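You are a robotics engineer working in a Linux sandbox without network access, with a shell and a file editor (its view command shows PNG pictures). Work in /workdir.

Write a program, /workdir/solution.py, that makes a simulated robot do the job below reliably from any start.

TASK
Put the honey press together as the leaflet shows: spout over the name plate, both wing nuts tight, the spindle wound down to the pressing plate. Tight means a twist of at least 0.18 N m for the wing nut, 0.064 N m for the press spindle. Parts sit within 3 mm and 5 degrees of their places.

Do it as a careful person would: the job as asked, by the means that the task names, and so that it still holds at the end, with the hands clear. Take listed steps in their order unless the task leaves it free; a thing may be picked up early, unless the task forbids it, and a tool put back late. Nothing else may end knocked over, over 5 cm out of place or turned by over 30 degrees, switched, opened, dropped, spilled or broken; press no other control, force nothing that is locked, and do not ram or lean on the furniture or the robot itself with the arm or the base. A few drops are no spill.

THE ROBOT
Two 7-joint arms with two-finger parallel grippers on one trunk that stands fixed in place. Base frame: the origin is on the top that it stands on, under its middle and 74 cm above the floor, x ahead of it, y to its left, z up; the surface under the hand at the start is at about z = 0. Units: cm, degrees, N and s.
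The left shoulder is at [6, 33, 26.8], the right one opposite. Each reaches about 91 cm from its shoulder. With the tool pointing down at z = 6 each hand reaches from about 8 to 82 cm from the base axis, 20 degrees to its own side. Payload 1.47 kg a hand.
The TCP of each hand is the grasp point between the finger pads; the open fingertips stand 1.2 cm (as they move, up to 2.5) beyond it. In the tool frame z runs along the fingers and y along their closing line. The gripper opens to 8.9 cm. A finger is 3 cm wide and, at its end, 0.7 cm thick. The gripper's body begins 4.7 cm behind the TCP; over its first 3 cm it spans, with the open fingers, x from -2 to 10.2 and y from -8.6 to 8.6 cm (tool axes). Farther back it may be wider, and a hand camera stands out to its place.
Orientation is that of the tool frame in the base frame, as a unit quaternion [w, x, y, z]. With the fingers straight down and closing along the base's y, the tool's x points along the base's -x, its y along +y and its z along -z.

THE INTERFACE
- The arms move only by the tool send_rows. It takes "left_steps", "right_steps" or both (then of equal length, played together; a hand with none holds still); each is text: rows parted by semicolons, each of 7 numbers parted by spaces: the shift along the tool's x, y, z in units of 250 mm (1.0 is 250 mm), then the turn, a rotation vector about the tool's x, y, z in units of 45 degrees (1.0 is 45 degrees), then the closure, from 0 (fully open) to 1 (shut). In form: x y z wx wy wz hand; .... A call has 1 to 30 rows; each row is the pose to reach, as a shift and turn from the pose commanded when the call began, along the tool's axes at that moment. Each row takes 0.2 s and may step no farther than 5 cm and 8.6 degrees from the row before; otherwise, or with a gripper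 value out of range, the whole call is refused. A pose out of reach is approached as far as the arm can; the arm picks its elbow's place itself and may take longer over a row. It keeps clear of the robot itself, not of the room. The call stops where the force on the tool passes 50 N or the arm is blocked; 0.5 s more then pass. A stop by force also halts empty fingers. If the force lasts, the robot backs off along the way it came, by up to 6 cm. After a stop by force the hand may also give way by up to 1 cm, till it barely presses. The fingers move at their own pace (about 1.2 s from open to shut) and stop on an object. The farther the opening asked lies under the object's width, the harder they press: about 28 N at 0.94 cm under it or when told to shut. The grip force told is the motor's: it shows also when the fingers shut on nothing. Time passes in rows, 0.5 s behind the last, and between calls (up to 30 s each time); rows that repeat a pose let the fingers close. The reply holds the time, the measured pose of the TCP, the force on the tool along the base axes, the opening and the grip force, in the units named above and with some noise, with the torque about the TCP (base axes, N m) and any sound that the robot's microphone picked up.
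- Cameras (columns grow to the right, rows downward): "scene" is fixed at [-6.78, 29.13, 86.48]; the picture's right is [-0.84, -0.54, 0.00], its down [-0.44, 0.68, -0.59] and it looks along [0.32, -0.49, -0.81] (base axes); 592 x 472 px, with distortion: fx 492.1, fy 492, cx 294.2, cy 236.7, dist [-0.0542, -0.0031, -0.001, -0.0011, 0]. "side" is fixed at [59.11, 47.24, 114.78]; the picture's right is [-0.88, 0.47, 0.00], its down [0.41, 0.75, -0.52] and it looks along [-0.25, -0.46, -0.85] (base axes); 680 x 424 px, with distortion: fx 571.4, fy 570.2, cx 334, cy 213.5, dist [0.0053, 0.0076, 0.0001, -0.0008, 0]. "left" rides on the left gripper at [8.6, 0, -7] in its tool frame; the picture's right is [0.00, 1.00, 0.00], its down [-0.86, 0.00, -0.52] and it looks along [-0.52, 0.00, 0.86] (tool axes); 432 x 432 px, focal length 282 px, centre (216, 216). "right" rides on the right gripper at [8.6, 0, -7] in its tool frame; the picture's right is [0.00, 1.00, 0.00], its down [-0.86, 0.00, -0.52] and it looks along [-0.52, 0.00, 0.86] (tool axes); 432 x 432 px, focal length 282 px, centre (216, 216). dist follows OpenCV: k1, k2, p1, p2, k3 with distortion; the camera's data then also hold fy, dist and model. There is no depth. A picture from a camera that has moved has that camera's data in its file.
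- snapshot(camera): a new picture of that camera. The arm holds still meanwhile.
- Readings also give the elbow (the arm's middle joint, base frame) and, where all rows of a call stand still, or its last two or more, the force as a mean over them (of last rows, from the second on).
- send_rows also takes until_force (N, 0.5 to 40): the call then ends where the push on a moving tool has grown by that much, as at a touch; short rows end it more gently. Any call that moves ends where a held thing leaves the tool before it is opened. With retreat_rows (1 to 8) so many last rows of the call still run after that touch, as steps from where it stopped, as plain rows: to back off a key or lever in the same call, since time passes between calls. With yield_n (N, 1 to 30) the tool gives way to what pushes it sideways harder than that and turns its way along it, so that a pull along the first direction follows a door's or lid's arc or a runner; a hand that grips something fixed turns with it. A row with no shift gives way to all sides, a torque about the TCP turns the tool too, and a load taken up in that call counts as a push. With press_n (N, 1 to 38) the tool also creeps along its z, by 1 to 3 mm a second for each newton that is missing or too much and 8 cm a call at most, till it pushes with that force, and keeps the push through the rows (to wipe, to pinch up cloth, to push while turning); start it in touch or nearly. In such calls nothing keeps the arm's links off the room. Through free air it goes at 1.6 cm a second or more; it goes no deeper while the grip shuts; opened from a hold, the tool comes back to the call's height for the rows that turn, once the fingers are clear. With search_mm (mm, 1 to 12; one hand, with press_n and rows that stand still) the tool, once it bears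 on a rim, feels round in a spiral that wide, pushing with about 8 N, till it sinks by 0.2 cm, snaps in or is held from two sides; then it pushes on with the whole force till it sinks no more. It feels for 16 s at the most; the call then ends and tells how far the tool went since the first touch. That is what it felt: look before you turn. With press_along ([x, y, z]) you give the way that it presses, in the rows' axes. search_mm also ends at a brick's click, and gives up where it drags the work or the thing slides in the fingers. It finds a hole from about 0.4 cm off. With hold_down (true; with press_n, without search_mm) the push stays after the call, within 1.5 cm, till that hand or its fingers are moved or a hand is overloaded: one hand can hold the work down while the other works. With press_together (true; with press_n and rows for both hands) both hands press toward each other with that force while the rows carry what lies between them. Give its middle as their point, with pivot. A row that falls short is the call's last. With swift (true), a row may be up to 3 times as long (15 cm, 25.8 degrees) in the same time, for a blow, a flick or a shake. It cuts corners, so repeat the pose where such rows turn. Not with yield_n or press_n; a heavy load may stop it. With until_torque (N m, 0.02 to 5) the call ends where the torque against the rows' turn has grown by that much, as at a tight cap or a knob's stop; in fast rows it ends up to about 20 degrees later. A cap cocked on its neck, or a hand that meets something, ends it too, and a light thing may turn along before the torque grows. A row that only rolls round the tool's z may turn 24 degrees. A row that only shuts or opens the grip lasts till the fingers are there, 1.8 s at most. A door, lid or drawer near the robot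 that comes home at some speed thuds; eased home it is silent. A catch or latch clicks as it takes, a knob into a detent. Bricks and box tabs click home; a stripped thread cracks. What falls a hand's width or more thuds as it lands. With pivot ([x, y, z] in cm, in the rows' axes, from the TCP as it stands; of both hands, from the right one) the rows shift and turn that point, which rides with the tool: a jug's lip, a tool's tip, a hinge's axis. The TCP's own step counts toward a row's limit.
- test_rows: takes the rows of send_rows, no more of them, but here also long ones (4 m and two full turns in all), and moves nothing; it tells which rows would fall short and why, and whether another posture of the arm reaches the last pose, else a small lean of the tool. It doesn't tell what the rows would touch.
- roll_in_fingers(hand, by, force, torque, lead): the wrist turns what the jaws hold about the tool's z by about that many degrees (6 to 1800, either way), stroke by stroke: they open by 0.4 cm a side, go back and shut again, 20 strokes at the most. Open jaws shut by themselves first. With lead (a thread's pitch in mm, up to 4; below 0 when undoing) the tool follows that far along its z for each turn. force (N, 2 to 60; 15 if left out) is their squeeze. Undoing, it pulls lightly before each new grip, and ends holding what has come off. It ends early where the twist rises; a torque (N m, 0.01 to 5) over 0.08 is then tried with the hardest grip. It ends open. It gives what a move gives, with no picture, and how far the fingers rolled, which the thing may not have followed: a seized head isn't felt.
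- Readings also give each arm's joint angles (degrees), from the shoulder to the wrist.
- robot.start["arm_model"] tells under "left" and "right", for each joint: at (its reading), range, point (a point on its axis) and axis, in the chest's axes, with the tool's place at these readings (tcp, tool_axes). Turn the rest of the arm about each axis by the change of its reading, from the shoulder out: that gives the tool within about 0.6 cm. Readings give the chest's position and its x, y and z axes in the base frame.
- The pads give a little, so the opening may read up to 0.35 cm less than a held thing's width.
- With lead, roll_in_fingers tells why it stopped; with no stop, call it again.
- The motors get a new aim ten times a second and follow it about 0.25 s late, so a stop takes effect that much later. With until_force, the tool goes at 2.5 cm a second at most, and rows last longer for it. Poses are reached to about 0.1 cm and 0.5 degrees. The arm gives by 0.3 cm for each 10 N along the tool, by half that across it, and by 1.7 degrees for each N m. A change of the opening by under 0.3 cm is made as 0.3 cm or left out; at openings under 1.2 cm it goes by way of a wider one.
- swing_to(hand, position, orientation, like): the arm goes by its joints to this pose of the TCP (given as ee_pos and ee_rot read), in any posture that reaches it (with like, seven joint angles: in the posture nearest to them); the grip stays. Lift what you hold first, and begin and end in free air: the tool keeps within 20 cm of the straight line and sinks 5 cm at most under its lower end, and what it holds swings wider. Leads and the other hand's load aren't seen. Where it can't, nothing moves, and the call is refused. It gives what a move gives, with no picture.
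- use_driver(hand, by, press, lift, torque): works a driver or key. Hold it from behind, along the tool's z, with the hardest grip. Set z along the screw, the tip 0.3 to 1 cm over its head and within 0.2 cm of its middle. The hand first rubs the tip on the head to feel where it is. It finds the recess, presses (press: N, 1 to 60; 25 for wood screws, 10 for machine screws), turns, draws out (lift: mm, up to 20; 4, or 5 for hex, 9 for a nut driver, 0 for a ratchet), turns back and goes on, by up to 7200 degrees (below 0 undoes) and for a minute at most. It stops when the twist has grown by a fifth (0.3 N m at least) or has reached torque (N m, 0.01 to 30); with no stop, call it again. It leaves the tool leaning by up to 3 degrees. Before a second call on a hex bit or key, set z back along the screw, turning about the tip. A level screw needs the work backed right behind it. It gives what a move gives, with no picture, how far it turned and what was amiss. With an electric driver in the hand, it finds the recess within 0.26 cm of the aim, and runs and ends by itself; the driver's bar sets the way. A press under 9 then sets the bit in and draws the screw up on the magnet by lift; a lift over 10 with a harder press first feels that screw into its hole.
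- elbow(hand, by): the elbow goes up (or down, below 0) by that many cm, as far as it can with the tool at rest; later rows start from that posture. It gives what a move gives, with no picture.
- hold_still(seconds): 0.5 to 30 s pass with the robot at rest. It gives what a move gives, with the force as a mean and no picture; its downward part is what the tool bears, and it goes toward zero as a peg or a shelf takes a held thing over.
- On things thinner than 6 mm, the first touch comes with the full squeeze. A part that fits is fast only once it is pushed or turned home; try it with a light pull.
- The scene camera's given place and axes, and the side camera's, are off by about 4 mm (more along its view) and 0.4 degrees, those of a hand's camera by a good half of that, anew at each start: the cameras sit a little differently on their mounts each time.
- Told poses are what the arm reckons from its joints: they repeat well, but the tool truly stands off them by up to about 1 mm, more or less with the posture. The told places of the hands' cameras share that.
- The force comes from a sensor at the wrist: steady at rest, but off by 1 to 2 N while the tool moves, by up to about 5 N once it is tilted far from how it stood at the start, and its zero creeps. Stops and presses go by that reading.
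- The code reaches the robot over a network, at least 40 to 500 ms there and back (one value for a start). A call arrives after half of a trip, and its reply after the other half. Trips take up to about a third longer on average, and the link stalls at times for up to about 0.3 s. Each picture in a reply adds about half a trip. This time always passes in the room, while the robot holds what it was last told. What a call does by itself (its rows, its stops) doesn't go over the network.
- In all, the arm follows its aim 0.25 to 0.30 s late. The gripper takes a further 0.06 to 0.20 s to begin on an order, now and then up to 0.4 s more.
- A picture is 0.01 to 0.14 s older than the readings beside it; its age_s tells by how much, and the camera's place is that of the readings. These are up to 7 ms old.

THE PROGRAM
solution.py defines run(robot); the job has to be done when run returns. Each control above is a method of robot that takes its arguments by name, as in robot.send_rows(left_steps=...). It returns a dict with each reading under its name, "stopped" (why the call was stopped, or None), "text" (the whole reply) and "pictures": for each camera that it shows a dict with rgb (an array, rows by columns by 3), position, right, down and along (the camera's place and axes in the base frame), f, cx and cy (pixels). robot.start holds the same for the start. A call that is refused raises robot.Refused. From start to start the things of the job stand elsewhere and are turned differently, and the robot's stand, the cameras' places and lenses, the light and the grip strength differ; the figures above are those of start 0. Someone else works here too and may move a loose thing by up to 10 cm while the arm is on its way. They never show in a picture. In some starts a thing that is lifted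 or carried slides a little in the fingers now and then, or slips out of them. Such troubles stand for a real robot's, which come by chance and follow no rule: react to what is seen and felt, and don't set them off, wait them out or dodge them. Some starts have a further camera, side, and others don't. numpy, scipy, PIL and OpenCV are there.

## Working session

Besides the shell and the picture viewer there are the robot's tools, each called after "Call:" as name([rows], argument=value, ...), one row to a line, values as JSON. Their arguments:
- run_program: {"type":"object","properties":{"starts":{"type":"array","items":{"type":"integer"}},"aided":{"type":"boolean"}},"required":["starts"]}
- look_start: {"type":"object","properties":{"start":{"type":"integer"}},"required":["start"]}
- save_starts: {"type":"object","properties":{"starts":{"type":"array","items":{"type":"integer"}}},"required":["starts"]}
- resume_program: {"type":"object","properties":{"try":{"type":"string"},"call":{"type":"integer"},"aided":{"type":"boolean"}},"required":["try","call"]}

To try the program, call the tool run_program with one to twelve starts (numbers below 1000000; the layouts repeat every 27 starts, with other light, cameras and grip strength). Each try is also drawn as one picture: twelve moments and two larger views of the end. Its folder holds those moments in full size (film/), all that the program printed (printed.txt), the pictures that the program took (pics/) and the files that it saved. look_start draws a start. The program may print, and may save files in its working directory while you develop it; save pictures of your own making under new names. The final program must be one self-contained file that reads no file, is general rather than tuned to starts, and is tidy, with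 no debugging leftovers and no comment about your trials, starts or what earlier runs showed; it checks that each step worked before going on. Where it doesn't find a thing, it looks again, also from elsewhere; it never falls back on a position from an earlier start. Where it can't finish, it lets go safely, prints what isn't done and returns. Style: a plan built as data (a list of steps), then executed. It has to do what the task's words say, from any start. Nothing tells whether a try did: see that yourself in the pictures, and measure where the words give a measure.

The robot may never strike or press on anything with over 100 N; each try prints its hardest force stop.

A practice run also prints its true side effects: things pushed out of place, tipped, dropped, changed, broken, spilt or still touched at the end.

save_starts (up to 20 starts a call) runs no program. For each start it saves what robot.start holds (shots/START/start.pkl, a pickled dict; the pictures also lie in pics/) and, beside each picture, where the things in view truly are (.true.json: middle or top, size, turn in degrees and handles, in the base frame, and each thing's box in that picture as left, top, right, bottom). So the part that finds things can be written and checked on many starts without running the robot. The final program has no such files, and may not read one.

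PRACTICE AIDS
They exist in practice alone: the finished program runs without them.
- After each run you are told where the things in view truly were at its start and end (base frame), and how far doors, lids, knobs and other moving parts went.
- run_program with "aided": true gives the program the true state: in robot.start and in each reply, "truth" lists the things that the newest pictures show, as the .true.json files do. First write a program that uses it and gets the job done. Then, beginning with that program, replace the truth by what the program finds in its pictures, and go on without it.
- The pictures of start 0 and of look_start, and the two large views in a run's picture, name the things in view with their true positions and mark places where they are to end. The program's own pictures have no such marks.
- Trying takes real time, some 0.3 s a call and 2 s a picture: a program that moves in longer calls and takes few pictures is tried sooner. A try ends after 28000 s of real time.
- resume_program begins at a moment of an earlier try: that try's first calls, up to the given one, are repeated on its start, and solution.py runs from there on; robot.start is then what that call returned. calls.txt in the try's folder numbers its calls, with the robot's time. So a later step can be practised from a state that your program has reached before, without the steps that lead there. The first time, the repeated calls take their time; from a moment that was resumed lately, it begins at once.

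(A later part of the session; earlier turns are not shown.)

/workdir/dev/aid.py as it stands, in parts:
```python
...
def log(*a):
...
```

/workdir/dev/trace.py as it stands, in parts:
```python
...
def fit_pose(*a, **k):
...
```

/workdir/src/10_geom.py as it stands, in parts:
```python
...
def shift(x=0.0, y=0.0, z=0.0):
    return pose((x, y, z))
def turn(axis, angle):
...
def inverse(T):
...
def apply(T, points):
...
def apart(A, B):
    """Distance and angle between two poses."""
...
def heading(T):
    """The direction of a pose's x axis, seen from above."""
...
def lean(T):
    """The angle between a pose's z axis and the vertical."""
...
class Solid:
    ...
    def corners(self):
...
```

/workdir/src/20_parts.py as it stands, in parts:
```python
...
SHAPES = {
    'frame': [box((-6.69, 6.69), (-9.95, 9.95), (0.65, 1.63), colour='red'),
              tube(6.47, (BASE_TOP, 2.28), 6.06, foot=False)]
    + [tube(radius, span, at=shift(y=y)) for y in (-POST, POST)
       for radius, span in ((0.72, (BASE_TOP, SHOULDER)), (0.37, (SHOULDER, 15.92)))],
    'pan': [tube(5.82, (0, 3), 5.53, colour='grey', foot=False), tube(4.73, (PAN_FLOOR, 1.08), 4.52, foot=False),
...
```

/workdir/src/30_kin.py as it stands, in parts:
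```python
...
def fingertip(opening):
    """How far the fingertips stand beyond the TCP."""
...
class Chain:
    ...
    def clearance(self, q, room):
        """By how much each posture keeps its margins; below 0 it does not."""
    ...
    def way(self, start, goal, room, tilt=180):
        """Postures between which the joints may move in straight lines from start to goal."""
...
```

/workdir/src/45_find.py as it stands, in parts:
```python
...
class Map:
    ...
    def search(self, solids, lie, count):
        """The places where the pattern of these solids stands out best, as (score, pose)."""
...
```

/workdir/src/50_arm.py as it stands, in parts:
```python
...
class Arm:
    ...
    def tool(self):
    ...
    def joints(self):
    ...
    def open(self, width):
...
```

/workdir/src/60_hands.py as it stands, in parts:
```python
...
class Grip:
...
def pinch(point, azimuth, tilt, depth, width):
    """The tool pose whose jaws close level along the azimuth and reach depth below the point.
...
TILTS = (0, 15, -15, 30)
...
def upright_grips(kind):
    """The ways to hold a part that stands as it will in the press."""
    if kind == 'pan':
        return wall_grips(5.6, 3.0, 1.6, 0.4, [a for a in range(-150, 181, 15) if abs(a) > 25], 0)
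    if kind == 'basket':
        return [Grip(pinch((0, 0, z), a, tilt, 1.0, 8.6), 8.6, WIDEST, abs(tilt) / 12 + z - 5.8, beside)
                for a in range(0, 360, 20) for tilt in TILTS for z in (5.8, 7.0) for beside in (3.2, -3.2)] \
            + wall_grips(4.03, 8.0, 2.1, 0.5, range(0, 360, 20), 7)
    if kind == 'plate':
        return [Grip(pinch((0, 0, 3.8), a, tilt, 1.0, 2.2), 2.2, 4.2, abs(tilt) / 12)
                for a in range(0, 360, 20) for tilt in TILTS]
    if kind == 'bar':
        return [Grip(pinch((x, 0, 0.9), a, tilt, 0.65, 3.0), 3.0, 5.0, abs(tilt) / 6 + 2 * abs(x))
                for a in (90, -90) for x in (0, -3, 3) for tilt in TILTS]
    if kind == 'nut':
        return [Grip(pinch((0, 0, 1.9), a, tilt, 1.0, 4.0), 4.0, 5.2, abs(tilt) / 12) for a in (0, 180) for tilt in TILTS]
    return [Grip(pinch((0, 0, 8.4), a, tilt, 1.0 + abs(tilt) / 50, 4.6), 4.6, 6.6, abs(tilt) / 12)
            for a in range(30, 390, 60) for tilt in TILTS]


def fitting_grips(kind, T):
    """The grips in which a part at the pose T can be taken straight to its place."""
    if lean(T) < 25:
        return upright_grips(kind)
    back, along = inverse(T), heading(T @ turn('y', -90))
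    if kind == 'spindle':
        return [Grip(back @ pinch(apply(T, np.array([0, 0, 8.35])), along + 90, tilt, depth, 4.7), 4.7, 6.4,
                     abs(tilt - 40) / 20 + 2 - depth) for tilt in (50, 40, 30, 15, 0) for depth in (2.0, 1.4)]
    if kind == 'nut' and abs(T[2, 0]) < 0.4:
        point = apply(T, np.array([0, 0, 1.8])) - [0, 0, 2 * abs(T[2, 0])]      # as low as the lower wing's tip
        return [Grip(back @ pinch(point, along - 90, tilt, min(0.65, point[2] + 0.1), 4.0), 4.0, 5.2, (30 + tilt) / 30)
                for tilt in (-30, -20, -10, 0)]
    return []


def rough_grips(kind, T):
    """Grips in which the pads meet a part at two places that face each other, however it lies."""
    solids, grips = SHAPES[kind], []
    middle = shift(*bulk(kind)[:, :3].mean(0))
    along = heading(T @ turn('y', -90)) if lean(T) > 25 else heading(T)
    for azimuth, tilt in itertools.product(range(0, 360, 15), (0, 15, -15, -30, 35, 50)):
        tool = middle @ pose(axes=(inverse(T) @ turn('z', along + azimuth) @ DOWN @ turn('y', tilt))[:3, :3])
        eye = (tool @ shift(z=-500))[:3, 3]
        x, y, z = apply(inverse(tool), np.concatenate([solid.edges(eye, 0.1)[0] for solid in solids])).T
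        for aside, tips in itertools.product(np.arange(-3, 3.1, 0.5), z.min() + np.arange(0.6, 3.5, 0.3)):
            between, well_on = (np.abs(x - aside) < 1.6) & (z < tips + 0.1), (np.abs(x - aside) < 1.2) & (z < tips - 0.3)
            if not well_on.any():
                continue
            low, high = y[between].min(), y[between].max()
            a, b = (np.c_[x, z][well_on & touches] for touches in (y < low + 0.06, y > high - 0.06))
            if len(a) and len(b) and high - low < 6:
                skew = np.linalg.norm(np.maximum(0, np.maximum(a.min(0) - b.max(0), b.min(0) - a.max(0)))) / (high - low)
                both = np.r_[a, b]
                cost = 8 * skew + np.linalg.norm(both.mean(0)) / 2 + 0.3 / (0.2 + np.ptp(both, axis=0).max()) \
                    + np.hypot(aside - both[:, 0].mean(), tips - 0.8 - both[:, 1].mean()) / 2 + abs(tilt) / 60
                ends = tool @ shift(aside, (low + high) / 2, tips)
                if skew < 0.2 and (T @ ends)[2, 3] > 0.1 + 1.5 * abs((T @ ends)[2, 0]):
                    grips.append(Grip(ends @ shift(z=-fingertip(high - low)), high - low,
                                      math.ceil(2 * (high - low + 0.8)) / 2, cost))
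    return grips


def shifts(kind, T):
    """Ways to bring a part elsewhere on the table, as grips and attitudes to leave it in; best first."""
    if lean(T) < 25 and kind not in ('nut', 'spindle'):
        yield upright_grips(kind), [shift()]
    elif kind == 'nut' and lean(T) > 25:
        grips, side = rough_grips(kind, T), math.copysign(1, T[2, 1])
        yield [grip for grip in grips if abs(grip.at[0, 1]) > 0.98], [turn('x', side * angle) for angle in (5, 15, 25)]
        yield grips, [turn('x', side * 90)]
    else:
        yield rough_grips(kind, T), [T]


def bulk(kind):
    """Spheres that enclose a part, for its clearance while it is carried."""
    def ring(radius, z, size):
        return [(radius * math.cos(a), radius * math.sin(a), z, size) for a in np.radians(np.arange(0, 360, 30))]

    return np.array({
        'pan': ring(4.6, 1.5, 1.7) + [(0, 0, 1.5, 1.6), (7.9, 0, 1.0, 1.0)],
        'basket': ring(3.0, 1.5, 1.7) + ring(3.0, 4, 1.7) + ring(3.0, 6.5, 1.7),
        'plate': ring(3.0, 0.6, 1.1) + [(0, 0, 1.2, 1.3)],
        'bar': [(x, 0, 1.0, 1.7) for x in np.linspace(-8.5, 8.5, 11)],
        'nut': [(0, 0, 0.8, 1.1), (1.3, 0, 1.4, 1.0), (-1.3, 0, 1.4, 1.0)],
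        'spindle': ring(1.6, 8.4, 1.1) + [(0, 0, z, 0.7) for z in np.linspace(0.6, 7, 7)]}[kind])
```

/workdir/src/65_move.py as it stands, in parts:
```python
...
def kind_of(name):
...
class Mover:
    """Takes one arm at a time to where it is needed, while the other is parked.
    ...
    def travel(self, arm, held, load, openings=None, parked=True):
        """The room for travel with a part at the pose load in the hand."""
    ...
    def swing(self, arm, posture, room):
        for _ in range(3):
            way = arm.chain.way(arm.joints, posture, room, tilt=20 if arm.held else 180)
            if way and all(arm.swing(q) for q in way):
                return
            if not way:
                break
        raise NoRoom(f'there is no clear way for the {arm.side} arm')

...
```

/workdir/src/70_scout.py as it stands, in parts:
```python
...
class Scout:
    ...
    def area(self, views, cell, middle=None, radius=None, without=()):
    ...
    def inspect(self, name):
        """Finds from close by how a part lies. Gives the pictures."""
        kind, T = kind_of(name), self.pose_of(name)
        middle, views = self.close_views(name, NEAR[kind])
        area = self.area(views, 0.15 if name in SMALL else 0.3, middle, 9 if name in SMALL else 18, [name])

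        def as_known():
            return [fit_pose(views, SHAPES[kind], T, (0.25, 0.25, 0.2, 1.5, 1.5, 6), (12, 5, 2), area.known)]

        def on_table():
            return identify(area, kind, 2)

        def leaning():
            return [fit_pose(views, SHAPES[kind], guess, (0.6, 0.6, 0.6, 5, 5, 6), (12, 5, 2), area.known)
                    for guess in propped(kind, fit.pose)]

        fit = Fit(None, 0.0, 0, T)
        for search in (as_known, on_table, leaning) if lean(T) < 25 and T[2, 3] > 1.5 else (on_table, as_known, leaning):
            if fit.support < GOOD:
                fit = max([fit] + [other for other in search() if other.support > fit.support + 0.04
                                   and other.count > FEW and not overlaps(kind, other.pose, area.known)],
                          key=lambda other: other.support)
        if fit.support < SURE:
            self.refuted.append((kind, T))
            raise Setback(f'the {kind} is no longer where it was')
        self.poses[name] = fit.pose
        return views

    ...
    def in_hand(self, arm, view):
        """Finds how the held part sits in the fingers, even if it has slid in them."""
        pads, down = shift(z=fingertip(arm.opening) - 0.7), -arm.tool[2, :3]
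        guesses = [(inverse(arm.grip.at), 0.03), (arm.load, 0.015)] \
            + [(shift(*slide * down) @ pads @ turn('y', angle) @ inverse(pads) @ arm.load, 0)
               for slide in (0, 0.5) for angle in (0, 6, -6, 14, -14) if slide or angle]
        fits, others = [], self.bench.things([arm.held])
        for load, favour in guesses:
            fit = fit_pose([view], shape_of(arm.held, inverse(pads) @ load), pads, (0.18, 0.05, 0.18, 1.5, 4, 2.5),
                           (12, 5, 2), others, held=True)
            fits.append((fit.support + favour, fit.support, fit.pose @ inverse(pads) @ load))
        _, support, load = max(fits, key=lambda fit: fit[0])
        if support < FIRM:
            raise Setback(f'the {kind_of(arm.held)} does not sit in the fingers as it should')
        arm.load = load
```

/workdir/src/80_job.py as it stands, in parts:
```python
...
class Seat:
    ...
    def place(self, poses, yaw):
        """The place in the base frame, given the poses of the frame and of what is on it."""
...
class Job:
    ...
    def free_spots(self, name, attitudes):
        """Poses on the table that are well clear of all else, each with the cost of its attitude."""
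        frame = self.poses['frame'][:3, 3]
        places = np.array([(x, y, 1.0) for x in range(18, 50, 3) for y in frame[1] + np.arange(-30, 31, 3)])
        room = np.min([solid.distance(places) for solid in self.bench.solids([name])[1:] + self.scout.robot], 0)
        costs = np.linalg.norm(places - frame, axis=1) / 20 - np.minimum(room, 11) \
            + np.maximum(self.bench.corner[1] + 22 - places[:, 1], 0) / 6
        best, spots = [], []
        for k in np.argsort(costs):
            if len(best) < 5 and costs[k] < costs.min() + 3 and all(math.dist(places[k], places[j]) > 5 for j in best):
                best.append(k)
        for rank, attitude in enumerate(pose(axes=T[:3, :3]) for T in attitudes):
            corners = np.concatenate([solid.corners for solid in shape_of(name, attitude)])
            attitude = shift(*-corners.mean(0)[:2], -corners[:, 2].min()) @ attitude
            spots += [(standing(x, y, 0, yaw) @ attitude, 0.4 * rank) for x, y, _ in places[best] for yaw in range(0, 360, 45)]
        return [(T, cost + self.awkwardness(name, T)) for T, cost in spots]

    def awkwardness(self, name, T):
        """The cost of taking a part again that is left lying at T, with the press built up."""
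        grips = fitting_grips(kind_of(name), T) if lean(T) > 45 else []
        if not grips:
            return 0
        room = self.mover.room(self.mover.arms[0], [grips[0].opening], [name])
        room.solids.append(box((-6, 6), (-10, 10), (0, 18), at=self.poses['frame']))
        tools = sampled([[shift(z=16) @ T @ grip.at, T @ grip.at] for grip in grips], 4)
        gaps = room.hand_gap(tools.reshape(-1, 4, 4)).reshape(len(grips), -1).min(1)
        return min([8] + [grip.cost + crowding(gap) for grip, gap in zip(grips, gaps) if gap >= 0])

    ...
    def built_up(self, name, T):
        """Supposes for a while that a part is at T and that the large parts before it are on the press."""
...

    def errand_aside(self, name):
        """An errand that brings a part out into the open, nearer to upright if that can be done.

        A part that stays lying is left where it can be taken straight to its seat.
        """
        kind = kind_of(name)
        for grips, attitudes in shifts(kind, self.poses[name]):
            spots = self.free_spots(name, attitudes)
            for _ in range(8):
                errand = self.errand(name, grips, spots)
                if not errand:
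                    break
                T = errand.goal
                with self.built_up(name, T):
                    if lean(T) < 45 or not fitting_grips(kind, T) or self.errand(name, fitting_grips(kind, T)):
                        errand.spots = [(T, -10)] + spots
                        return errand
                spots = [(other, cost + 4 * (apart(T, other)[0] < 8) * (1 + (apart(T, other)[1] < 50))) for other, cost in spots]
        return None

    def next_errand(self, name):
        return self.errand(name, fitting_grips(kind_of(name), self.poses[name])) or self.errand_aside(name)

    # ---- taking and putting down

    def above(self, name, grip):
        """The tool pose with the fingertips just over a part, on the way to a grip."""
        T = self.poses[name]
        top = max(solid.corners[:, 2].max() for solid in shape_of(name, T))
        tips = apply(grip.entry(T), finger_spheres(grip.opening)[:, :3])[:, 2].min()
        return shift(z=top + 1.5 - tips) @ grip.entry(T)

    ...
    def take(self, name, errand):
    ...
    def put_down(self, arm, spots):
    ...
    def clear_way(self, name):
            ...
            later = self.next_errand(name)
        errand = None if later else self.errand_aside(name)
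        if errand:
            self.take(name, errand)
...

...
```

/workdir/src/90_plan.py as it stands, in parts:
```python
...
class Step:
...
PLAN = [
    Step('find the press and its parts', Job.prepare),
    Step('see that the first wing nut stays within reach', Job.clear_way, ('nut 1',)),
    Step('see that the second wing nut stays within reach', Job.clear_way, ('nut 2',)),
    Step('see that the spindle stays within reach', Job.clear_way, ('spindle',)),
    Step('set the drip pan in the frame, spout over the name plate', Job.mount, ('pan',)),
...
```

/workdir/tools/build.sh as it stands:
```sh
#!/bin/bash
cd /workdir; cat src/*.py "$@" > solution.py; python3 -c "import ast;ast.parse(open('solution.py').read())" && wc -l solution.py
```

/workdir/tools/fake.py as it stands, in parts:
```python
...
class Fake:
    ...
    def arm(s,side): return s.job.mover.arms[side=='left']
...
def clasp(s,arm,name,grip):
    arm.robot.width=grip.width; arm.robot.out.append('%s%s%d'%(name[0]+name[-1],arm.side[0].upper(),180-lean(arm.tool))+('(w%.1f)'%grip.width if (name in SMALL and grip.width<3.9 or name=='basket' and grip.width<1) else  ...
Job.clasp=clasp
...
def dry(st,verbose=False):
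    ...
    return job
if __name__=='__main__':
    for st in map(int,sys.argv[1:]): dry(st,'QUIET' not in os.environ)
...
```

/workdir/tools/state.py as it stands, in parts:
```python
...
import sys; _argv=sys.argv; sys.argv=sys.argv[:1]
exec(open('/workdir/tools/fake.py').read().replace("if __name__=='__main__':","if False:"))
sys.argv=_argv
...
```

```bash
cd /workdir && cat > tools/slips.py <<'E'
# carries per run: (duration, how it ended) from the call log
import re,glob,sys
for f in sorted(sum((glob.glob(f'/workdir/runs/{p}*/log.txt') for p in sys.argv[1:]),[])):
    out=[];t0=None;name='?';prev=None
    for l in open(f):
        m=re.search(r"> (take|wind) \['(.*?)'",l)
        if m: name=m[2][:3] if m[1]=='take' else None
        m=re.match(r'  #(\d+) t(\d+) (\w+) (\w) .*?p\[(.*?)\].* w([\d.]+) g(\d+)',l)
        if not m or not name: continue
        n,t,z,w,g=int(m[1]),int(m[2]),float(m[5].split(',')[2]),float(m[6]),int(m[7])
        if t0 is None:
            if g>15 and w>.1 and 'left the tool' not in l and not prev: t0=t;z0=z;side=m[4];k=0
            prev=g>5
        elif m[4]==side:
            k+=1
            if 'left the tool' in l or (w<.05 and g>5): out.append(f'[{name} SLIP t{t-t0} c{k} dz{z-z0:.0f} #{n}]'); t0=None; prev=True
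            elif g<5: out.append(f'{name}{t-t0}'); t0=None; prev=False
    print(f.split('/')[-2],' '.join(out))
E
python3 tools/slips.py 014 015 016 017 018 019
```

```text
014_start1 pan26 [bas SLIP t4 c2 dz21 #200]
014_start11 [pan SLIP t2 c2 dz11 #115] [pan SLIP t3 c2 dz8 #168] pan39 bas43 pla41 bar32
014_start2 pan36 bas23 pla31 bar31 nut36 nut4 nut11 nut12 nut11 nut12 nut11 nut10 nut12 nut8 nut11 nut8 nut11 nut27 nut33 nut4 nut11 nut10 nut11 nut9 nut8 nut11 nut11 nut10 nut10 nut11 nut10 nut26 spi30 spi31 spi31 spi32 spi30
014_start8 nut23 [pan SLIP t5 c2 dz20 #141] [pan SLIP t139 c75 dz21 #279] pan28 bas27 pla38 bar25 nut49 nut5 nut12 nut12 nut9 nut8 nut11 nut11 nut12 nut10 nut9 nut10 nut9 nut30 nut38 nut10 nut9 nut12 nut12 nut10 nut10 nut10 nut11 nut11 nut12 nut11 nut9 nut17 spi31 spi50
015_start1 
015_start11 
015_start2 [? SLIP t40 c2 dz2 #279]
015_start28 [? SLIP t242 c4 dz3 #440]
015_start38 
015_start8 [? SLIP t23 c1 dz2 #255]
016_start1 pan26 bas25 pla25 bar24
016_start11 pan28 [bas SLIP t3 c2 dz14 #182] bas27 [pla SLIP t6 c4 dz21 #303] pla24 bar21
016_start2 pan27 bas25 pla31 bar25
016_start8 pan27 bas26 pla29 bar27
017_start1 pan24 bas25 pla43 bar25 nut24 nut10 nut11 nut11 nut9 nut10 nut12 nut26 nut8 nut11 nut24 nut9 nut11 nut22 nut30 nut10 nut11 nut10 nut11 nut11 nut10 nut10 nut10 nut12 nut11 nut10 nut10 nut22 spi62 spi11 spi9 spi9 spi9 spi8 spi9 spi8 spi8 spi8 spi18
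017_start11 pan24 pan24 bas25 [pla SLIP t4 c2 dz21 #301] pla25 [bar SLIP t3 c2 dz9 #417] bar25 nut116 nut26 nut7 nut11 nut11 nut12 nut11 nut12 nut11 nut13 nut10 nut11 nut11 nut11 nut22 nut27 nut22 nut19 [nut SLIP t11 c6 dz12 #996] nut5 nut20 [nut SLIP t9 c5 dz21 #1126]
017_start12 
017_start16 pan28 bas28 pla29 [bar SLIP t2 c2 dz8 #292] bar37 nut21 nut20 nut21 nut22 [nut SLIP t18 c7 dz7 #612] nut22 [nut SLIP t3 c2 dz10 #712] nut20 nut22 nut23 nut21 nut21 nut20 nut20 nut23
017_start8 pan29 bas29 pla28 bar28 nut25 nut30 nut11 nut12 nut10 nut10 nut11 nut12 nut11 nut9 nut9 nut11 nut11 nut11 nut21 nut34 nut12 nut12 nut13 nut12 nut11 nut10 nut11 nut9 nut12 nut9 nut8 nut10 nut26 spi31 spi11 spi8 spi9 spi9 spi8 spi9 spi9 spi8 spi10 spi20 spi4
018_start0 
018_start11 nut25
018_start2 [nut SLIP t3 c2 dz10 #87] nut21
018_start6 nut23
019_start0 nut25 nut22 nut21 nut33
019_start11 [nut SLIP t12 c5 dz21 #95] [nut SLIP t9 c4 dz21 #160]
019_start2 [nut SLIP t19 c6 dz3 #92] nut21
019_start6 nut24 nut20 nut20 nut30 nut23 nut20 nut21 nut31
```

```bash
cd /workdir && for r in runs/016* runs/017* runs/019*; do echo "$(basename $r): $(grep 'in hand' $r/log.txt | sed 's/ *in hand \([a-z]*\).* d \[\([^]]*\)\].*/\1 \2/' | awk '{m=sqrt($2*$2+$4*$4); a=sqrt($5*$5+$6*$6+$7*$7); if (m>0.25||a>3) printf "%s(%.1f %.1f %.1f|%.0f %.0f %.0f) ",$1,$2,$3,$4,$5,$6,$7; else printf "."}')"; done; grep -h 'does not sit' runs/01[6-9]*/log.txt | sort | uniq -c; grep -n '#99[0-6] ' runs/017_start11/log.txt | cut -c1-200;  grep -n '#112[0-6] ' runs/017_start11/log.txt | cut -c1-200; grep -n '#60[5-9] \|#61[0-2] ' runs/017_start16/log.txt | cut -c1-200; grep -n '#8[6-9] \|#9[0-3] ' runs/019_start2/log.txt | cut -c1-200
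```

```text
016_start1: ............
016_start11: pan(0.4 -0.6 0.4|-2 -1 5) pan(0.4 -0.6 0.4|-2 -1 6) pan(0.4 -0.6 0.4|-2 -1 5) ..........
016_start2: .............
016_start8: ..........bar(0.1 -0.0 0.3|0 0 0) bar(0.1 -0.0 0.3|0 0 0) 
017_start1: ...........plate(0.0 0.1 0.1|5 -4 -0) .............spindle(0.4 0.6 0.0|4 -3 1) spindle(0.3 0.3 0.0|2 -2 0) .spindle(0.5 0.7 0.0|5 -3 0) spindle(0.5 0.7 -0.0|4 -3 1) spindle(0.3 0.3 0.0|2 -2 0) .spindle(0.4 0.6 0.0|4 -3 0) spindle(0.3 0.3 0.0|2 -2 0) 
017_start11: pan(0.4 -0.5 0.1|-0 -1 5) pan(0.4 -0.5 -0.0|-0 -1 6) pan(0.4 -0.5 0.0|-0 -1 6) pan(0.4 -0.5 0.0|-0 -1 6) .......................nut(-0.0 0.3 -0.0|1 0 -15) 
017_start12: 
017_start16: ...basket(-0.1 0.1 0.3|1 1 0) basket(-0.1 0.1 0.3|1 1 0) basket(-0.1 0.1 0.3|1 1 0) .plate(0.1 -0.0 0.5|-0 -1 0) plate(-0.2 0.0 0.3|-0 0 0) plate(0.0 -0.0 0.5|-0 -1 -0) ..bar(0.0 0.0 0.4|0 -0 0) bar(0.0 0.0 0.4|0 -0 0) bar(0.0 0.0 0.4|0 0 0) .............nut(-0.1 0.4 -0.1|1 0 -8) 
017_start8: ..pan(0.0 0.1 0.4|-0 -1 1) pan(0.0 0.1 0.3|-0 -1 1) ...................
019_start0: ......
019_start11: ..
019_start2: ..
019_start6: ............
1179:  #990 t1589 hold_still r {'seconds': 0.5} p[19.72, 10.08, 3.73] F[0.4, -0.5, 0.7] T[0.1, 0.07, -0.01] w1.20 g27    
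1180:  #991 t1592 send_rows r  p[19.68, 10.14, 24.51] F[0.0, -0.4, 0.2] T[0.07, 0.0, -0.01] w1.20 g28    
1181:  #992 t1593 hold_still r {'seconds': 0.5} p[19.68, 10.15, 24.48] F[0.1, -0.4, 0.1] T[0.07, 0.02, -0.01] w1.20 g29    
1184:  #994 t1594 send_rows r  p[20.97, 10.14, 24.47] F[-0.9, -0.2, 0.5] T[0.0, -0.12, -0.03] w1.20 g28    
1185:  #995 t1595 send_rows r  p[20.93, 10.14, 24.44] F[0.0, -0.3, 0.2] T[0.04, -0.02, -0.03] w1.20 g28    
1186:  #996 t1599 send_rows r {'until_force': 6} p[20.87, 10.06, 15.81] F[0.1, -0.2, 0.5] T[0.02, -0.01, -0.02] w0.00 g23  STOP stopped in row 9 (right hand): the held thing left the tool; the command
1341:  #1120 t1796 send_rows r  p[22.38, 10.02, 3.66] F[0.0, -0.5, 0.9] T[0.03, -0.03, -0.01] w1.20 g28    
1342:  #1121 t1798 hold_still r {'seconds': 0.5} p[22.38, 10.02, 3.66] F[-0.2, -0.4, 0.7] T[0.03, -0.05, -0.01] w1.20 g28    
1343:  #1122 t1800 send_rows r  p[22.43, 9.97, 24.46] F[-0.5, -0.2, 0.1] T[0.03, -0.06, -0.01] w1.20 g28    
1344:  #1123 t1801 hold_still r {'seconds': 0.5} p[22.45, 9.96, 24.43] F[-0.3, -0.3, 0.0] T[0.04, -0.03, -0.01] w1.20 g28    
1347:  #1125 t1802 send_rows r  p[22.44, 9.94, 25.01] F[-0.4, 0.0, 0.0] T[-0.01, -0.05, -0.01] w1.20 g28    
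1348:  #1126 t1805 swing_to r  p[28.26, 8.01, 24.47] F[-0.4, -0.5, 0.3] T[0.07, -0.04, 0.01] w0.00 g23 dq 31.7 STOP stopped (right hand): the held thing left the tool; the commanded pose is n heard: t
742:  #605 t967 hold_still r {'seconds': 0.5} p[48.13, 6.6, 3.16] F[0.2, 0.6, 0.4] T[-0.13, -0.02, -0.1] w4.00 g22    
743:  #606 t970 send_rows r  p[48.13, 6.64, 23.47] F[-0.1, 0.6, -0.1] T[-0.1, -0.01, -0.08] w4.00 g22    
744:  #607 t971 hold_still r {'seconds': 0.5} p[48.13, 6.64, 23.43] F[-0.1, 0.7, -0.2] T[-0.1, 0.0, -0.09] w4.00 g22    
750:  #609 t975 hold_still r {'seconds': 1.5} p[48.14, 6.64, 23.43] F[-0.1, 0.6, -0.1] T[-0.1, 0.0, -0.08] w4.00 g22    
752:  #610 t977 send_rows r  p[23.37, 15.57, 23.62] F[-0.1, 0.6, 0.1] T[-0.13, 0.01, -0.06] w4.00 g21    
753:  #611 t978 send_rows r  p[23.36, 15.57, 23.61] F[-0.2, 0.6, 0.0] T[-0.12, -0.02, -0.07] w4.00 g22    
754:  #612 t984 send_rows r {'until_force': 6} p[23.34, 15.58, 10.61] F[-0.4, 0.6, 0.4] T[-0.13, -0.03, -0.07] w0.00 g5  STOP stopped in row 14 (right hand): the held thing left the tool; the commande
92:  #86 t120 hold_still r {'seconds': 0.5} p[38.73, -28.58, 3.04] F[0.1, 0.0, 0.3] T[-0.02, 0.0, 0.01] w4.01 g27    
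93:  #87 t123 send_rows r  p[38.68, -28.54, 23.4] F[0.4, 0.4, -0.6] T[-0.07, 0.05, 0.0] w4.01 g27    
94:  #88 t124 hold_still r {'seconds': 0.5} p[38.69, -28.54, 23.37] F[0.2, 0.4, -0.5] T[-0.06, 0.04, 0.0] w4.01 g27    
97:  #90 t129 send_rows r  p[44.48, 13.35, 23.23] F[-0.4, -0.1, -0.9] T[0.02, -0.08, 0.0] w4.01 g26    
98:  #91 t130 send_rows r  p[44.5, 13.36, 23.24] F[0.1, 0.1, -0.6] T[-0.02, 0.0, -0.01] w4.01 g27    
99:  #92 t138 send_rows r {'until_force': 6} p[44.49, 13.24, 5.57] F[0.2, 0.4, -0.1] T[-0.06, 0.03, -0.01] w0.20 g2  STOP stopped in row 19 (right hand): the held thing left the tool; the commanded  q
101:  #93 t139 send_rows r  p[44.47, 13.28, 5.57] F[-0.2, 0.2, -0.2] T[-0.03, -0.03, -0.02] w5.20 g0    
```

```bash
cd /workdir && cat > tools/ed.py <<'E'
def sub(f,a,b):
    f='/workdir/'+f; s=open(f).read(); assert s.count(a)==1,(f,a,s.count(a)); open(f,'w').write(s.replace(a,b))
def between(f,a,z,b):
    f='/workdir/'+f; s=open(f).read(); assert s.count(a)==1,(f,a,s.count(a)); i=s.index(a); j=s.index(z,i+1) if z else len(s); open(f,'w').write(s[:i]+b+s[j:])
E
python3 - <<'E'
exec(open('/workdir/tools/ed.py').read())
sub('src/60_hands.py',"""        return [Grip(pinch((0, 0, 1.9), a, tilt, 1.0, 4.0), 4.0, 5.2, abs(tilt) / 12) for a in (0, 180) for tilt in TILTS]
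""","""        return [Grip(pinch((0, 0, 0.9), a, tilt, 0.75, 1.8), 1.8, 3.2, abs(tilt) / 12) for a in (90, -90) for tilt in TILTS] \\
            + [Grip(pinch((0, 0, 1.9), a, tilt, 1.5, 4.0), 4.0, 5.2, 4 + abs(tilt) / 12) for a in (0, 180) for tilt in TILTS]
""")
between('src/60_hands.py','def fitting_grips','def rough_grips','''def righting_grips(kind, T):
    """The grips in which a part that lies on its side at the pose T can be turned upright."""
    back, along = inverse(T), heading(T @ turn('y', -90))
    if kind == 'spindle':
        return [Grip(back @ pinch(apply(T, np.array([0, 0, 8.35])), along + 90, tilt, depth, 4.7), 4.7, 6.4,
                     abs(tilt - 40) / 20 + 2 - depth) for tilt in (50, 40, 30, 15, 0) for depth in (2.0, 1.4)]
    if kind == 'nut' and abs(T[2, 0]) < 0.45:
        # The jaws take it from wing tip to wing tip, and follow its roll as far as the table lets them.
        middle, bank = apply(T, np.array([0, 0, 1.8])), 0.6 * math.atan(T[2, 0] / T[2, 1])
        deepest = middle[2] + 0.1 - 2.7 * abs(math.sin(bank))
        return [Grip(turn('z', math.degrees(bank)) @ back @ pinch(middle, along + side, tilt, depth, 4.0), 4.0, 5.2, cost - 4 * depth)
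                for side, tilt, cost in ((-90, -30, 4), (-90, -20, 4), (-90, -10, 4), (-90, 0, 4), (90, 50, 5), (90, 35, 5))
                for depth in {min(deepest, 1.0), min(deepest, 0.65)}]
    return []


def fitting_grips(kind, T):
    """The grips in which a part at the pose T can be taken straight to its place."""
    if lean(T) < 25:
        return upright_grips(kind)
    return righting_grips(kind, T) if kind == 'spindle' else []


''')
between('src/60_hands.py','def shifts','def bulk','''def shifts(kind, T):
    """Ways to bring a part elsewhere on the table, as grips and attitudes to leave it in; best first."""
    if lean(T) < 25:
        yield upright_grips(kind), [shift()] * (kind != 'spindle')
    elif kind == 'nut':
        yield righting_grips(kind, T), [turn('x', math.copysign(angle, T[2, 1])) for angle in (5, 15, 25)]
        yield righting_grips(kind, T), [T]
    yield rough_grips(kind, T), [T]


''')
sub('src/60_hands.py',"""    if lean(T) < 25:
        yield upright_grips(kind), [shift()] * (kind != 'spindle')
    elif kind == 'nut':
""","""    if lean(T) < 25 and kind != 'spindle':
        yield upright_grips(kind), [shift()]
    elif kind == 'nut':
""")
sub('src/80_job.py',"""        frame = self.poses['frame'][:3, 3]
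        places = np.array([(x, y, 1.0) for x in range(18, 50, 3) for y in frame[1] + np.arange(-30, 31, 3)])
""","""        places = np.array([(x, y, 1.0) for x in range(18, 50, 3) for y in self.poses['frame'][1, 3] + np.arange(-30, 31, 3)])
""")
sub('src/80_job.py',"np.linalg.norm(places - frame, axis=1) / 20 - np.minimum(room, 11)","np.linalg.norm(places - self.poses[name][:3, 3], axis=1) / 12 - np.minimum(room, 11)")
sub('src/80_job.py',"grips = fitting_grips(kind_of(name), T) if lean(T) > 45 else []","grips = righting_grips(kind_of(name), T) if lean(T) > 45 else []")
between('src/80_job.py','    def errand_aside','    # ---- taking and','''    def errand_onward(self, name):
        """An errand that brings a part to its seat, or else stands it upright."""
        kind, T = kind_of(name), self.poses[name]
        if fitting_grips(kind, T):
            return self.errand(name, fitting_grips(kind, T))
        return self.errand(name, righting_grips(kind, T), self.free_spots(name, nearly_upright(T)))

    def errand_aside(self, name):
        """An errand that brings a part out into the open, where there is room to go on with it."""
        kind = kind_of(name)
        for grips, attitude in shifts(kind, self.poses[name]):
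            spots = self.free_spots(name, [attitude])
            for _ in range(8):
                errand = self.errand(name, grips, spots)
                if not errand:
                    break
                T = errand.goal
                with self.built_up(name, T):
                    if lean(T) < 45 or not righting_grips(kind, T) or self.errand_onward(name):
                        errand.spots = [(T, -10)] + spots
                        return errand
                spots = [(other, cost + 4 * (apart(T, other)[0] < 8) * (1 + (apart(T, other)[1] < 50))) for other, cost in spots]
        return None

    def next_errand(self, name):
        return self.errand_onward(name) or self.errand_aside(name)

''')
between('src/60_hands.py','def shifts','def bulk','''def nearly_upright(T):
    """Attitudes in which a part that lay at T is let go so that it comes to stand; best first."""
    return [turn('x', math.copysign(angle, T[2, 1])) for angle in (5, 15, 25)]


def shifts(kind, T):
    """Ways to bring a part elsewhere on the table, as grips and the attitude to leave it in; best first."""
    if lean(T) > 25:
        yield righting_grips(kind, T), T
    elif kind != 'spindle':
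        yield upright_grips(kind), shift()
    yield rough_grips(kind, T), T


''')
sub('src/80_job.py',"""        errand = None if later else self.errand_aside(name)
""","""        errand = None if later else self.errand_aside(name)
""")
sub('src/70_scout.py',"""        def leaning():
""","""        def turned():
            return [fit_pose(views, SHAPES[kind], fit.pose @ turn('z', angle), (0.25, 0.25, 0.2, 1.5, 1.5, 10), (12, 5, 2), area.known)
                    for angle in range(20, {'pan': 360, 'nut': 180, 'spindle': 60}.get(kind, 0), 20)]

        def leaning():
""")
sub('src/70_scout.py',"""        for search in (as_known, on_table, leaning) if lean(T) < 25 and T[2, 3] > 1.5 else (on_table, as_known, leaning):
""","""        first = (as_known, turned, on_table) if lean(T) < 25 and T[2, 3] > 1.5 else (on_table, as_known, turned)
        for search in (*first, leaning):
""")
sub('src/70_scout.py',"""        pads, down = shift(z=fingertip(arm.opening) - 0.7), -arm.tool[2, :3]
""","""        down = -arm.tool[2, :3]
        pads = shift(z=fingertip(arm.opening) - 0.7) @ turn('y', math.degrees(math.atan2(down[0], down[2])))
""")
sub('src/70_scout.py',"(0.18, 0.05, 0.18, 1.5, 4, 2.5)","(0.11, 0.05, 0.22, 2, 4, 2.5)")
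E
cat > dev/ex11.py <<'E'

# experiment: put a lying nut down again (it rolls), then take it to its stud
def roll_test(job, name):
    job.scout.inspect(name)
    T = job.poses[name]
    if lean(T) < 45 or abs(T[2, 0]) > .2: return
    errand = job.errand(name, righting_grips('nut', T), job.free_spots(name, [T]))
    if errand:
        job.take(name, errand)
        job.put_down(errand.arm, errand.spots)
PLAN[:] = [PLAN[0], Step('roll 1', roll_test, ('nut 1',)), PLAN[8], Step('roll 2', roll_test, ('nut 2',)), PLAN[10]]
ATTEMPTS = 4
E
tools/build.sh dev/aid.py dev/trace.py dev/ex11.py; sed -i "s/(name in SMALL and grip.width<3.9 or/(name in SMALL and grip.width<3.9 and grip.width!=1.8 or/" tools/fake.py; timeout 560 tools/dry.sh 0 2 6 11 4 5
```

```text
2113 solution.py
0 74s calls 443 swings 33 gap 2.3( the barr364) | pnR15 btR15 peR0 brR0 n1R0(w1.2) ASIDE90 n1R10 ASIDE25 n1R0 n2R30 ASIDE5 n2R0 seR29 ASIDE74 seR30
2 54s calls 397 swings 34 gap 1.3( the barr355) | pnR0 btR14(w0.5) peR15 brR0 n1R10 ASIDE25 n1R0 n2R10 ASIDE25 n2R0 seR29
4 77s calls 446 swings 39 gap 0.4( the barr380) | pnR0 btR0 peR0 brR0 n1R14(w1.2) ASIDE94 n1R30 ASIDE25 n1R0 n2R20 ASIDE15 n2R14 seR30 ASIDE75 seR39
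5 64s calls 420 swings 26 gap 1.8(he postsr177) | pnR0 btR14 peR0 brR0 n1R0 n2R0(w1.5) ASIDE89 n2R30 ASIDE5 n2R0 seR14(w1.1) ASIDE75 seR14
6 60s calls 425 swings 42 gap 1.9(he postsr178) | pnR0 btR14 peR0 brR0 n1R0(w3.4) ASIDE90 n1R19 ASIDE15 n1R0 n2R9 ASIDE25 n2R0 seR0
11 59s calls 215 swings 24 gap 2.2(hin reachr50) | pnR14 btR14(w0.5) peR0 brR0 n1R49 FAIL start the first wing nut: the right arm has no room
```

```bash
cd /workdir && cat > tmp/a.py <<'E'
import sys; sys.argv=sys.argv[:1]
exec(open('/workdir/tools/fake.py').read().replace("if __name__=='__main__':","if False:"))
_s=Mover.start
def start(s,arm,routes):
    try: return _s(s,arm,routes)
    except NoRoom:
        if arm.held:
            print('now',arm.joints,arm.tool[:3,3],'n',len(routes)); tr=s.travel(arm,arm.held,arm.load)
            print('clear now',arm.chain.clearance(arm.joints[None],tr))
            for r in routes[:12]: print(r.posture,r.straight,'%.1f'%r.cost,r.corners[0][:3,3],arm.chain.clearance(r.posture[None],tr), arm.chain.way(arm.joints,r.posture,tr,20) is not None, arm.chain.way(arm.joints,r.posture,tr,180) is not None)
        raise
Mover.start=start
dry(11)
E
python3 tmp/a.py
```

```text
now [106.96 -14.57   4.31 155.09 117.86 -58.44 -48.12] [19.31 -5.83 22.98] n 5
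clear now [1.4]
[  74.56   33.06  -24.77   77.23 -139.93  -72.57  -93.75] False 6.5 [21.82 15.68 23.59] [1.8] False True
[  68.26   42.36  -28.66   63.79 -135.39  -80.53  -97.56] False 7.1 [27.82 15.68 23.59] [0.81] False True
[-159.02  -63.72  -85.62   78.76  128.57  -77.64  -32.69] False 8.5 [21.82 15.68 23.59] [0.94] False False
[ -72.43  -42.04  115.66   79.4  -161.4   -64.18   49.67] False 8.8 [31.83 10.5  23.59] [0.7] False True
[ -74.68  -39.49  121.52   79.08 -166.77  -63.46   53.53] False 10.4 [31.83 10.5  23.59] [0.03] False True
11 93s calls 215 swings 24 gap 2.2(hin reachr50) | pnR14 btR14(w0.5) peR0 brR0 n1R49 FAIL start the first wing nut: the right arm has no room
```

```bash
cd /workdir && python3 - <<'E'
exec(open('/workdir/tools/ed.py').read())
sub('src/65_move.py',"""        for _ in range(3):
            way = arm.chain.way(arm.joints, posture, room, tilt=20 if arm.held else 180)
            if way and all(arm.swing(q) for q in way):
                return
            if not way:
                break
""","""        for tilt in (20, 70, 70) if arm.held else (180, 180):
            way = arm.chain.way(arm.joints, posture, room, tilt)
            if way and all(arm.swing(q) for q in way):
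                return
""")
E
tools/build.sh dev/aid.py dev/trace.py dev/ex11.py
```

```text
2111 solution.py
```

Call:
run_program(starts=[2,11,16,0,29,38], aided=true)

```text
start 2: the program ran to its end; ended at 632 s after 379 calls; force stops 0; side effects: none; picture: runs/020_start2/film.png
truly, at the start (base frame, cm): drip pan middle [19.6, 10.3, 1.5], turned 168.0 degrees; comb basket middle [14.4, -20.7, 4.0], turned 2.0 degrees; pressing plate middle [28.7, -32.6, 2.4], turned 28.0 degrees; cross bar middle [37.0, 13.9, 1.2], turned 85.0 degrees; wing nut middle [46.3, -31.4, 0.9], turned -131.0 degrees; wing nut middle [38.5, -29.0, 0.9], turned 145.0 degrees; press spindle middle [46.1, -5.5, 2.0], turned -145.0 degrees; honey press leaflet middle [61.9, -10.5, 13.3], turned -90.0 degrees; spindle rest middle [46.2, -13.5, 2.0], turned -90.0 degrees; honey press frame middle [33.0, -10.5, 8.0], turned -90.0 degrees
truly, at the end (base frame, cm): drip pan middle [19.6, 10.3, 1.5], turned 168.0 degrees; comb basket middle [14.4, -20.7, 4.0], turned 2.0 degrees; pressing plate middle [28.7, -32.6, 2.4], turned 28.0 degrees; cross bar middle [37.0, 13.9, 1.2], turned 85.0 degrees; wing nut middle [33.0, -2.7, 16.9], turned 46.0 degrees; wing nut middle [33.0, -18.3, 16.9], turned -14.0 degrees; press spindle middle [46.1, -5.5, 2.0], turned -145.0 degrees; honey press frame middle [33.0, -10.5, 8.0], turned -90.0 degrees; spindle rest middle [46.2, -13.5, 2.0], turned -90.0 degrees; honey press leaflet middle [61.9, -10.5, 13.3], turned -90.0 degrees; feed lid middle [41.5, 39.0, 5.0], turned 90.0 degrees
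start the second wing nut: the right arm has no room
The honey press is assembled.
calls 379 cpu 43

start 11: the program ran to its end; ended at 575 s after 368 calls; force stops 0; side effects: none; picture: runs/020_start11/film.png
truly, at the start (base frame, cm): drip pan middle [24.8, 11.0, 1.5], turned -85.0 degrees; comb basket middle [18.7, -23.0, 4.0], turned 168.0 degrees; pressing plate middle [44.8, -27.6, 2.4], turned -81.0 degrees; cross bar middle [43.3, 11.7, 1.2], turned -92.0 degrees; wing nut middle [20.8, -5.2, 0.9], turned -67.0 degrees; wing nut middle [33.1, -39.5, 0.9], turned -116.0 degrees; press spindle middle [45.5, -11.3, 5.4], turned 92.0 degrees; honey press frame middle [33.0, -10.5, 8.0], turned -90.0 degrees; honey press leaflet middle [61.1, -9.2, 13.3], turned -90.0 degrees; spindle rest middle [45.5, -11.3, 2.0], turned -88.0 degrees; feed lid middle [41.5, 39.0, 5.0], turned 90.0 degrees; cone strainer middle [27.0, 39.5, 4.0], turned -90.0 degrees
truly, at the end (base frame, cm): drip pan middle [24.8, 11.0, 1.5], turned -85.0 degrees; comb basket middle [18.7, -23.0, 4.0], turned 168.0 degrees; pressing plate middle [44.8, -27.6, 2.4], turned -81.0 degrees; cross bar middle [43.3, 11.7, 1.2], turned -92.0 degrees; wing nut middle [20.8, -5.2, 0.9], turned -67.0 degrees; wing nut middle [35.4, -42.3, 0.9], turned 146.0 degrees; press spindle middle [45.5, -11.3, 5.4], turned 92.0 degrees; honey press frame middle [33.0, -10.5, 8.0], turned -90.0 degrees; spindle rest middle [45.5, -11.3, 2.0], turned -88.0 degrees; honey press leaflet middle [61.1, -9.2, 13.3], turned -90.0 degrees; feed lid middle [41.5, 39.0, 5.0], turned 90.0 degrees
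start the first wing nut: the fingers did not close on the nut
start the first wing nut: the fingers did not close on the nut
start the first wing nut: the right arm was stopped (right hand): the held thing left the tool
start the first wing nut: the right arm was stopped (right hand): the held thing left the tool
Not done: start the first wing nut; roll 2; start the second wing nut
calls 368 cpu 56

start 16: the program ran to its end; ended at 822 s after 496 calls; force stops 0; side effects: none; picture: runs/020_start16/film.png
truly, at the start (base frame, cm): drip pan middle [18.3, 12.1, 1.5], turned -78.0 degrees; comb basket middle [26.2, -28.7, 4.0], turned -38.0 degrees; pressing plate middle [40.2, -30.7, 2.4], turned -153.0 degrees; cross bar middle [42.9, 11.0, 1.2], turned -95.0 degrees; wing nut middle [46.3, -4.5, 0.9], turned -97.0 degrees; wing nut middle [49.0, 6.7, 0.9], turned -82.0 degrees; press spindle middle [44.1, -16.4, 2.0], turned -167.0 degrees; spindle rest middle [46.2, -13.5, 2.0], turned -90.0 degrees; honey press frame middle [33.0, -10.5, 8.0], turned -90.0 degrees; honey press leaflet middle [61.9, -10.5, 13.3], turned -90.0 degrees; feed lid middle [41.5, 39.0, 5.0], turned 90.0 degrees; cone strainer middle [27.0, 39.5, 4.0], turned -90.0 degrees
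truly, at the end (base frame, cm): drip pan middle [18.3, 12.1, 1.5], turned -78.0 degrees; comb basket middle [26.2, -28.7, 4.0], turned -38.0 degrees; pressing plate middle [40.2, -30.7, 2.4], turned -153.0 degrees; cross bar middle [42.9, 11.0, 1.2], turned -95.0 degrees; wing nut middle [33.0, -2.7, 16.9], turned 136.0 degrees; wing nut middle [33.0, -18.3, 16.9], turned 135.0 degrees; press spindle middle [44.1, -16.4, 2.0], turned -167.0 degrees; honey press frame middle [33.0, -10.5, 8.0], turned -90.0 degrees; spindle rest middle [46.2, -13.5, 2.0], turned -90.0 degrees; honey press leaflet middle [61.9, -10.5, 13.3], turned -90.0 degrees; feed lid middle [41.5, 39.0, 5.0], turned 90.0 degrees
start the first wing nut: the right arm was stopped in row 8 (right hand): the held thing left the tool
start the first wing nut: the nut is no longer where it was
The honey press is assembled.
calls 496 cpu 61

start 0: the program ran to its end; ended at 684 s after 391 calls; force stops 0; side effects: none; picture: runs/020_start0/film.png
truly, at the start (base frame, cm): drip pan middle [20.1, 10.4, 1.5], turned 114.0 degrees; comb basket middle [26.6, -36.8, 4.0], turned 175.0 degrees; pressing plate middle [38.5, -33.1, 2.4], turned -133.0 degrees; cross bar middle [44.2, 7.6, 1.2], turned 81.0 degrees; wing nut middle [36.3, 8.3, 0.9], turned -5.0 degrees; wing nut middle [38.0, -23.3, 0.9], turned -21.0 degrees; press spindle middle [18.7, -15.6, 1.7], turned 1.0 degrees; honey press leaflet middle [61.2, -9.3, 13.3], turned -89.0 degrees; spindle rest middle [46.2, -13.5, 2.0], turned -90.0 degrees; honey press frame middle [33.0, -10.5, 8.0], turned -90.0 degrees; feed lid middle [41.5, 39.0, 5.0], turned 90.0 degrees; cone strainer middle [27.0, 39.5,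 4.0], turned -90.0 degrees
truly, at the end (base frame, cm): drip pan middle [20.1, 10.4, 1.5], turned 114.0 degrees; comb basket middle [26.6, -36.8, 4.0], turned 175.0 degrees; pressing plate middle [38.5, -33.1, 2.4], turned -133.0 degrees; cross bar middle [44.2, 7.6, 1.2], turned 81.0 degrees; wing nut middle [33.0, -2.7, 16.9], turned 105.0 degrees; wing nut middle [33.0, -18.3, 16.9], turned 46.0 degrees; press spindle middle [18.7, -15.6, 1.7], turned 1.0 degrees; honey press frame middle [33.0, -10.5, 8.0], turned -90.0 degrees; spindle rest middle [46.2, -13.5, 2.0], turned -90.0 degrees; honey press leaflet middle [61.2, -9.3, 13.3], turned -89.0 degrees; feed lid middle [41.5, 39.0, 5.0], turned 90.0 degrees
start the first wing nut: the fingers did not close on the nut
The honey press is assembled.
calls 390 cpu 46

start 29: the program ran to its end; ended at 682 s after 380 calls; force stops 0; side effects: none; picture: runs/020_start29/film.png
truly, at the start (base frame, cm): drip pan middle [19.6, 10.3, 1.5], turned 168.0 degrees; comb basket middle [14.4, -20.7, 4.0], turned 2.0 degrees; pressing plate middle [28.7, -32.6, 2.4], turned 28.0 degrees; cross bar middle [37.0, 13.9, 1.2], turned 85.0 degrees; wing nut middle [46.3, -31.4, 0.9], turned -131.0 degrees; wing nut middle [38.5, -29.0, 0.9], turned 145.0 degrees; press spindle middle [46.1, -5.5, 2.0], turned -145.0 degrees; honey press leaflet middle [61.9, -10.5, 13.3], turned -90.0 degrees; spindle rest middle [46.2, -13.5, 2.0], turned -90.0 degrees; honey press frame middle [33.0, -10.5, 8.0], turned -90.0 degrees
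truly, at the end (base frame, cm): drip pan middle [19.6, 10.3, 1.5], turned 168.0 degrees; comb basket middle [14.4, -20.7, 4.0], turned 2.0 degrees; pressing plate middle [28.7, -32.6, 2.4], turned 28.0 degrees; cross bar middle [37.0, 13.9, 1.2], turned 85.0 degrees; wing nut middle [33.0, -2.7, 16.9], turned 17.0 degrees; wing nut middle [33.0, -18.3, 16.9], turned -92.0 degrees; press spindle middle [46.1, -5.5, 2.0], turned -145.0 degrees; honey press frame middle [33.0, -10.5, 8.0], turned -90.0 degrees; spindle rest middle [46.2, -13.5, 2.0], turned -90.0 degrees; honey press leaflet middle [61.9, -10.5, 13.3], turned -90.0 degrees; feed lid middle [41.5, 39.0, 5.0], turned 90.0 degrees
start the second wing nut: the right arm was stopped in row 11 (right hand): the held thing left the tool
The honey press is assembled.
calls 380 cpu 45

start 38: the program ran to its end; ended at 520 s after 326 calls; force stops 0; side effects: none; picture: runs/020_start38/film.png
truly, at the start (base frame, cm): drip pan middle [24.8, 11.0, 1.5], turned -85.0 degrees; comb basket middle [18.7, -23.0, 4.0], turned 168.0 degrees; pressing plate middle [44.8, -27.6, 2.4], turned -81.0 degrees; cross bar middle [43.3, 11.7, 1.2], turned -92.0 degrees; wing nut middle [20.8, -5.2, 0.9], turned -67.0 degrees; wing nut middle [33.1, -39.5, 0.9], turned -116.0 degrees; press spindle middle [45.5, -11.3, 5.4], turned 92.0 degrees; honey press leaflet middle [61.1, -9.2, 13.3], turned -90.0 degrees; spindle rest middle [45.5, -11.3, 2.0], turned -88.0 degrees; honey press frame middle [33.0, -10.5, 8.0], turned -90.0 degrees; feed lid middle [41.5, 39.0, 5.0], turned 90.0 degrees; cone strainer middle [27.0, 39.5, 4.0], turned -90.0 degrees
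truly, at the end (base frame, cm): drip pan middle [24.8, 11.0, 1.5], turned -85.0 degrees; comb basket middle [18.7, -23.0, 4.0], turned 168.0 degrees; pressing plate middle [44.8, -27.6, 2.4], turned -81.0 degrees; cross bar middle [43.3, 11.7, 1.2], turned -92.0 degrees; wing nut middle [24.6, -3.7, 0.9], turned 44.0 degrees; wing nut middle [39.5, -48.6, -0.7], turned -67.0 degrees; press spindle middle [45.5, -11.3, 5.4], turned 92.0 degrees; honey press frame middle [33.0, -10.5, 8.0], turned -90.0 degrees; spindle rest middle [45.5, -11.3, 2.0], turned -88.0 degrees; honey press leaflet middle [61.1, -9.2, 13.3], turned -90.0 degrees; feed lid middle [41.5, 39.0, 5.0], turned 90.0 degrees
start the first wing nut: the fingers did not close on the nut
start the first wing nut: the fingers did not close on the nut
start the first wing nut: the right arm was stopped (right hand): the held thing left the tool
start the first wing nut: the right arm has no room
Not done: start the first wing nut; roll 2; start the second wing nut
calls 326 cpu 50
```

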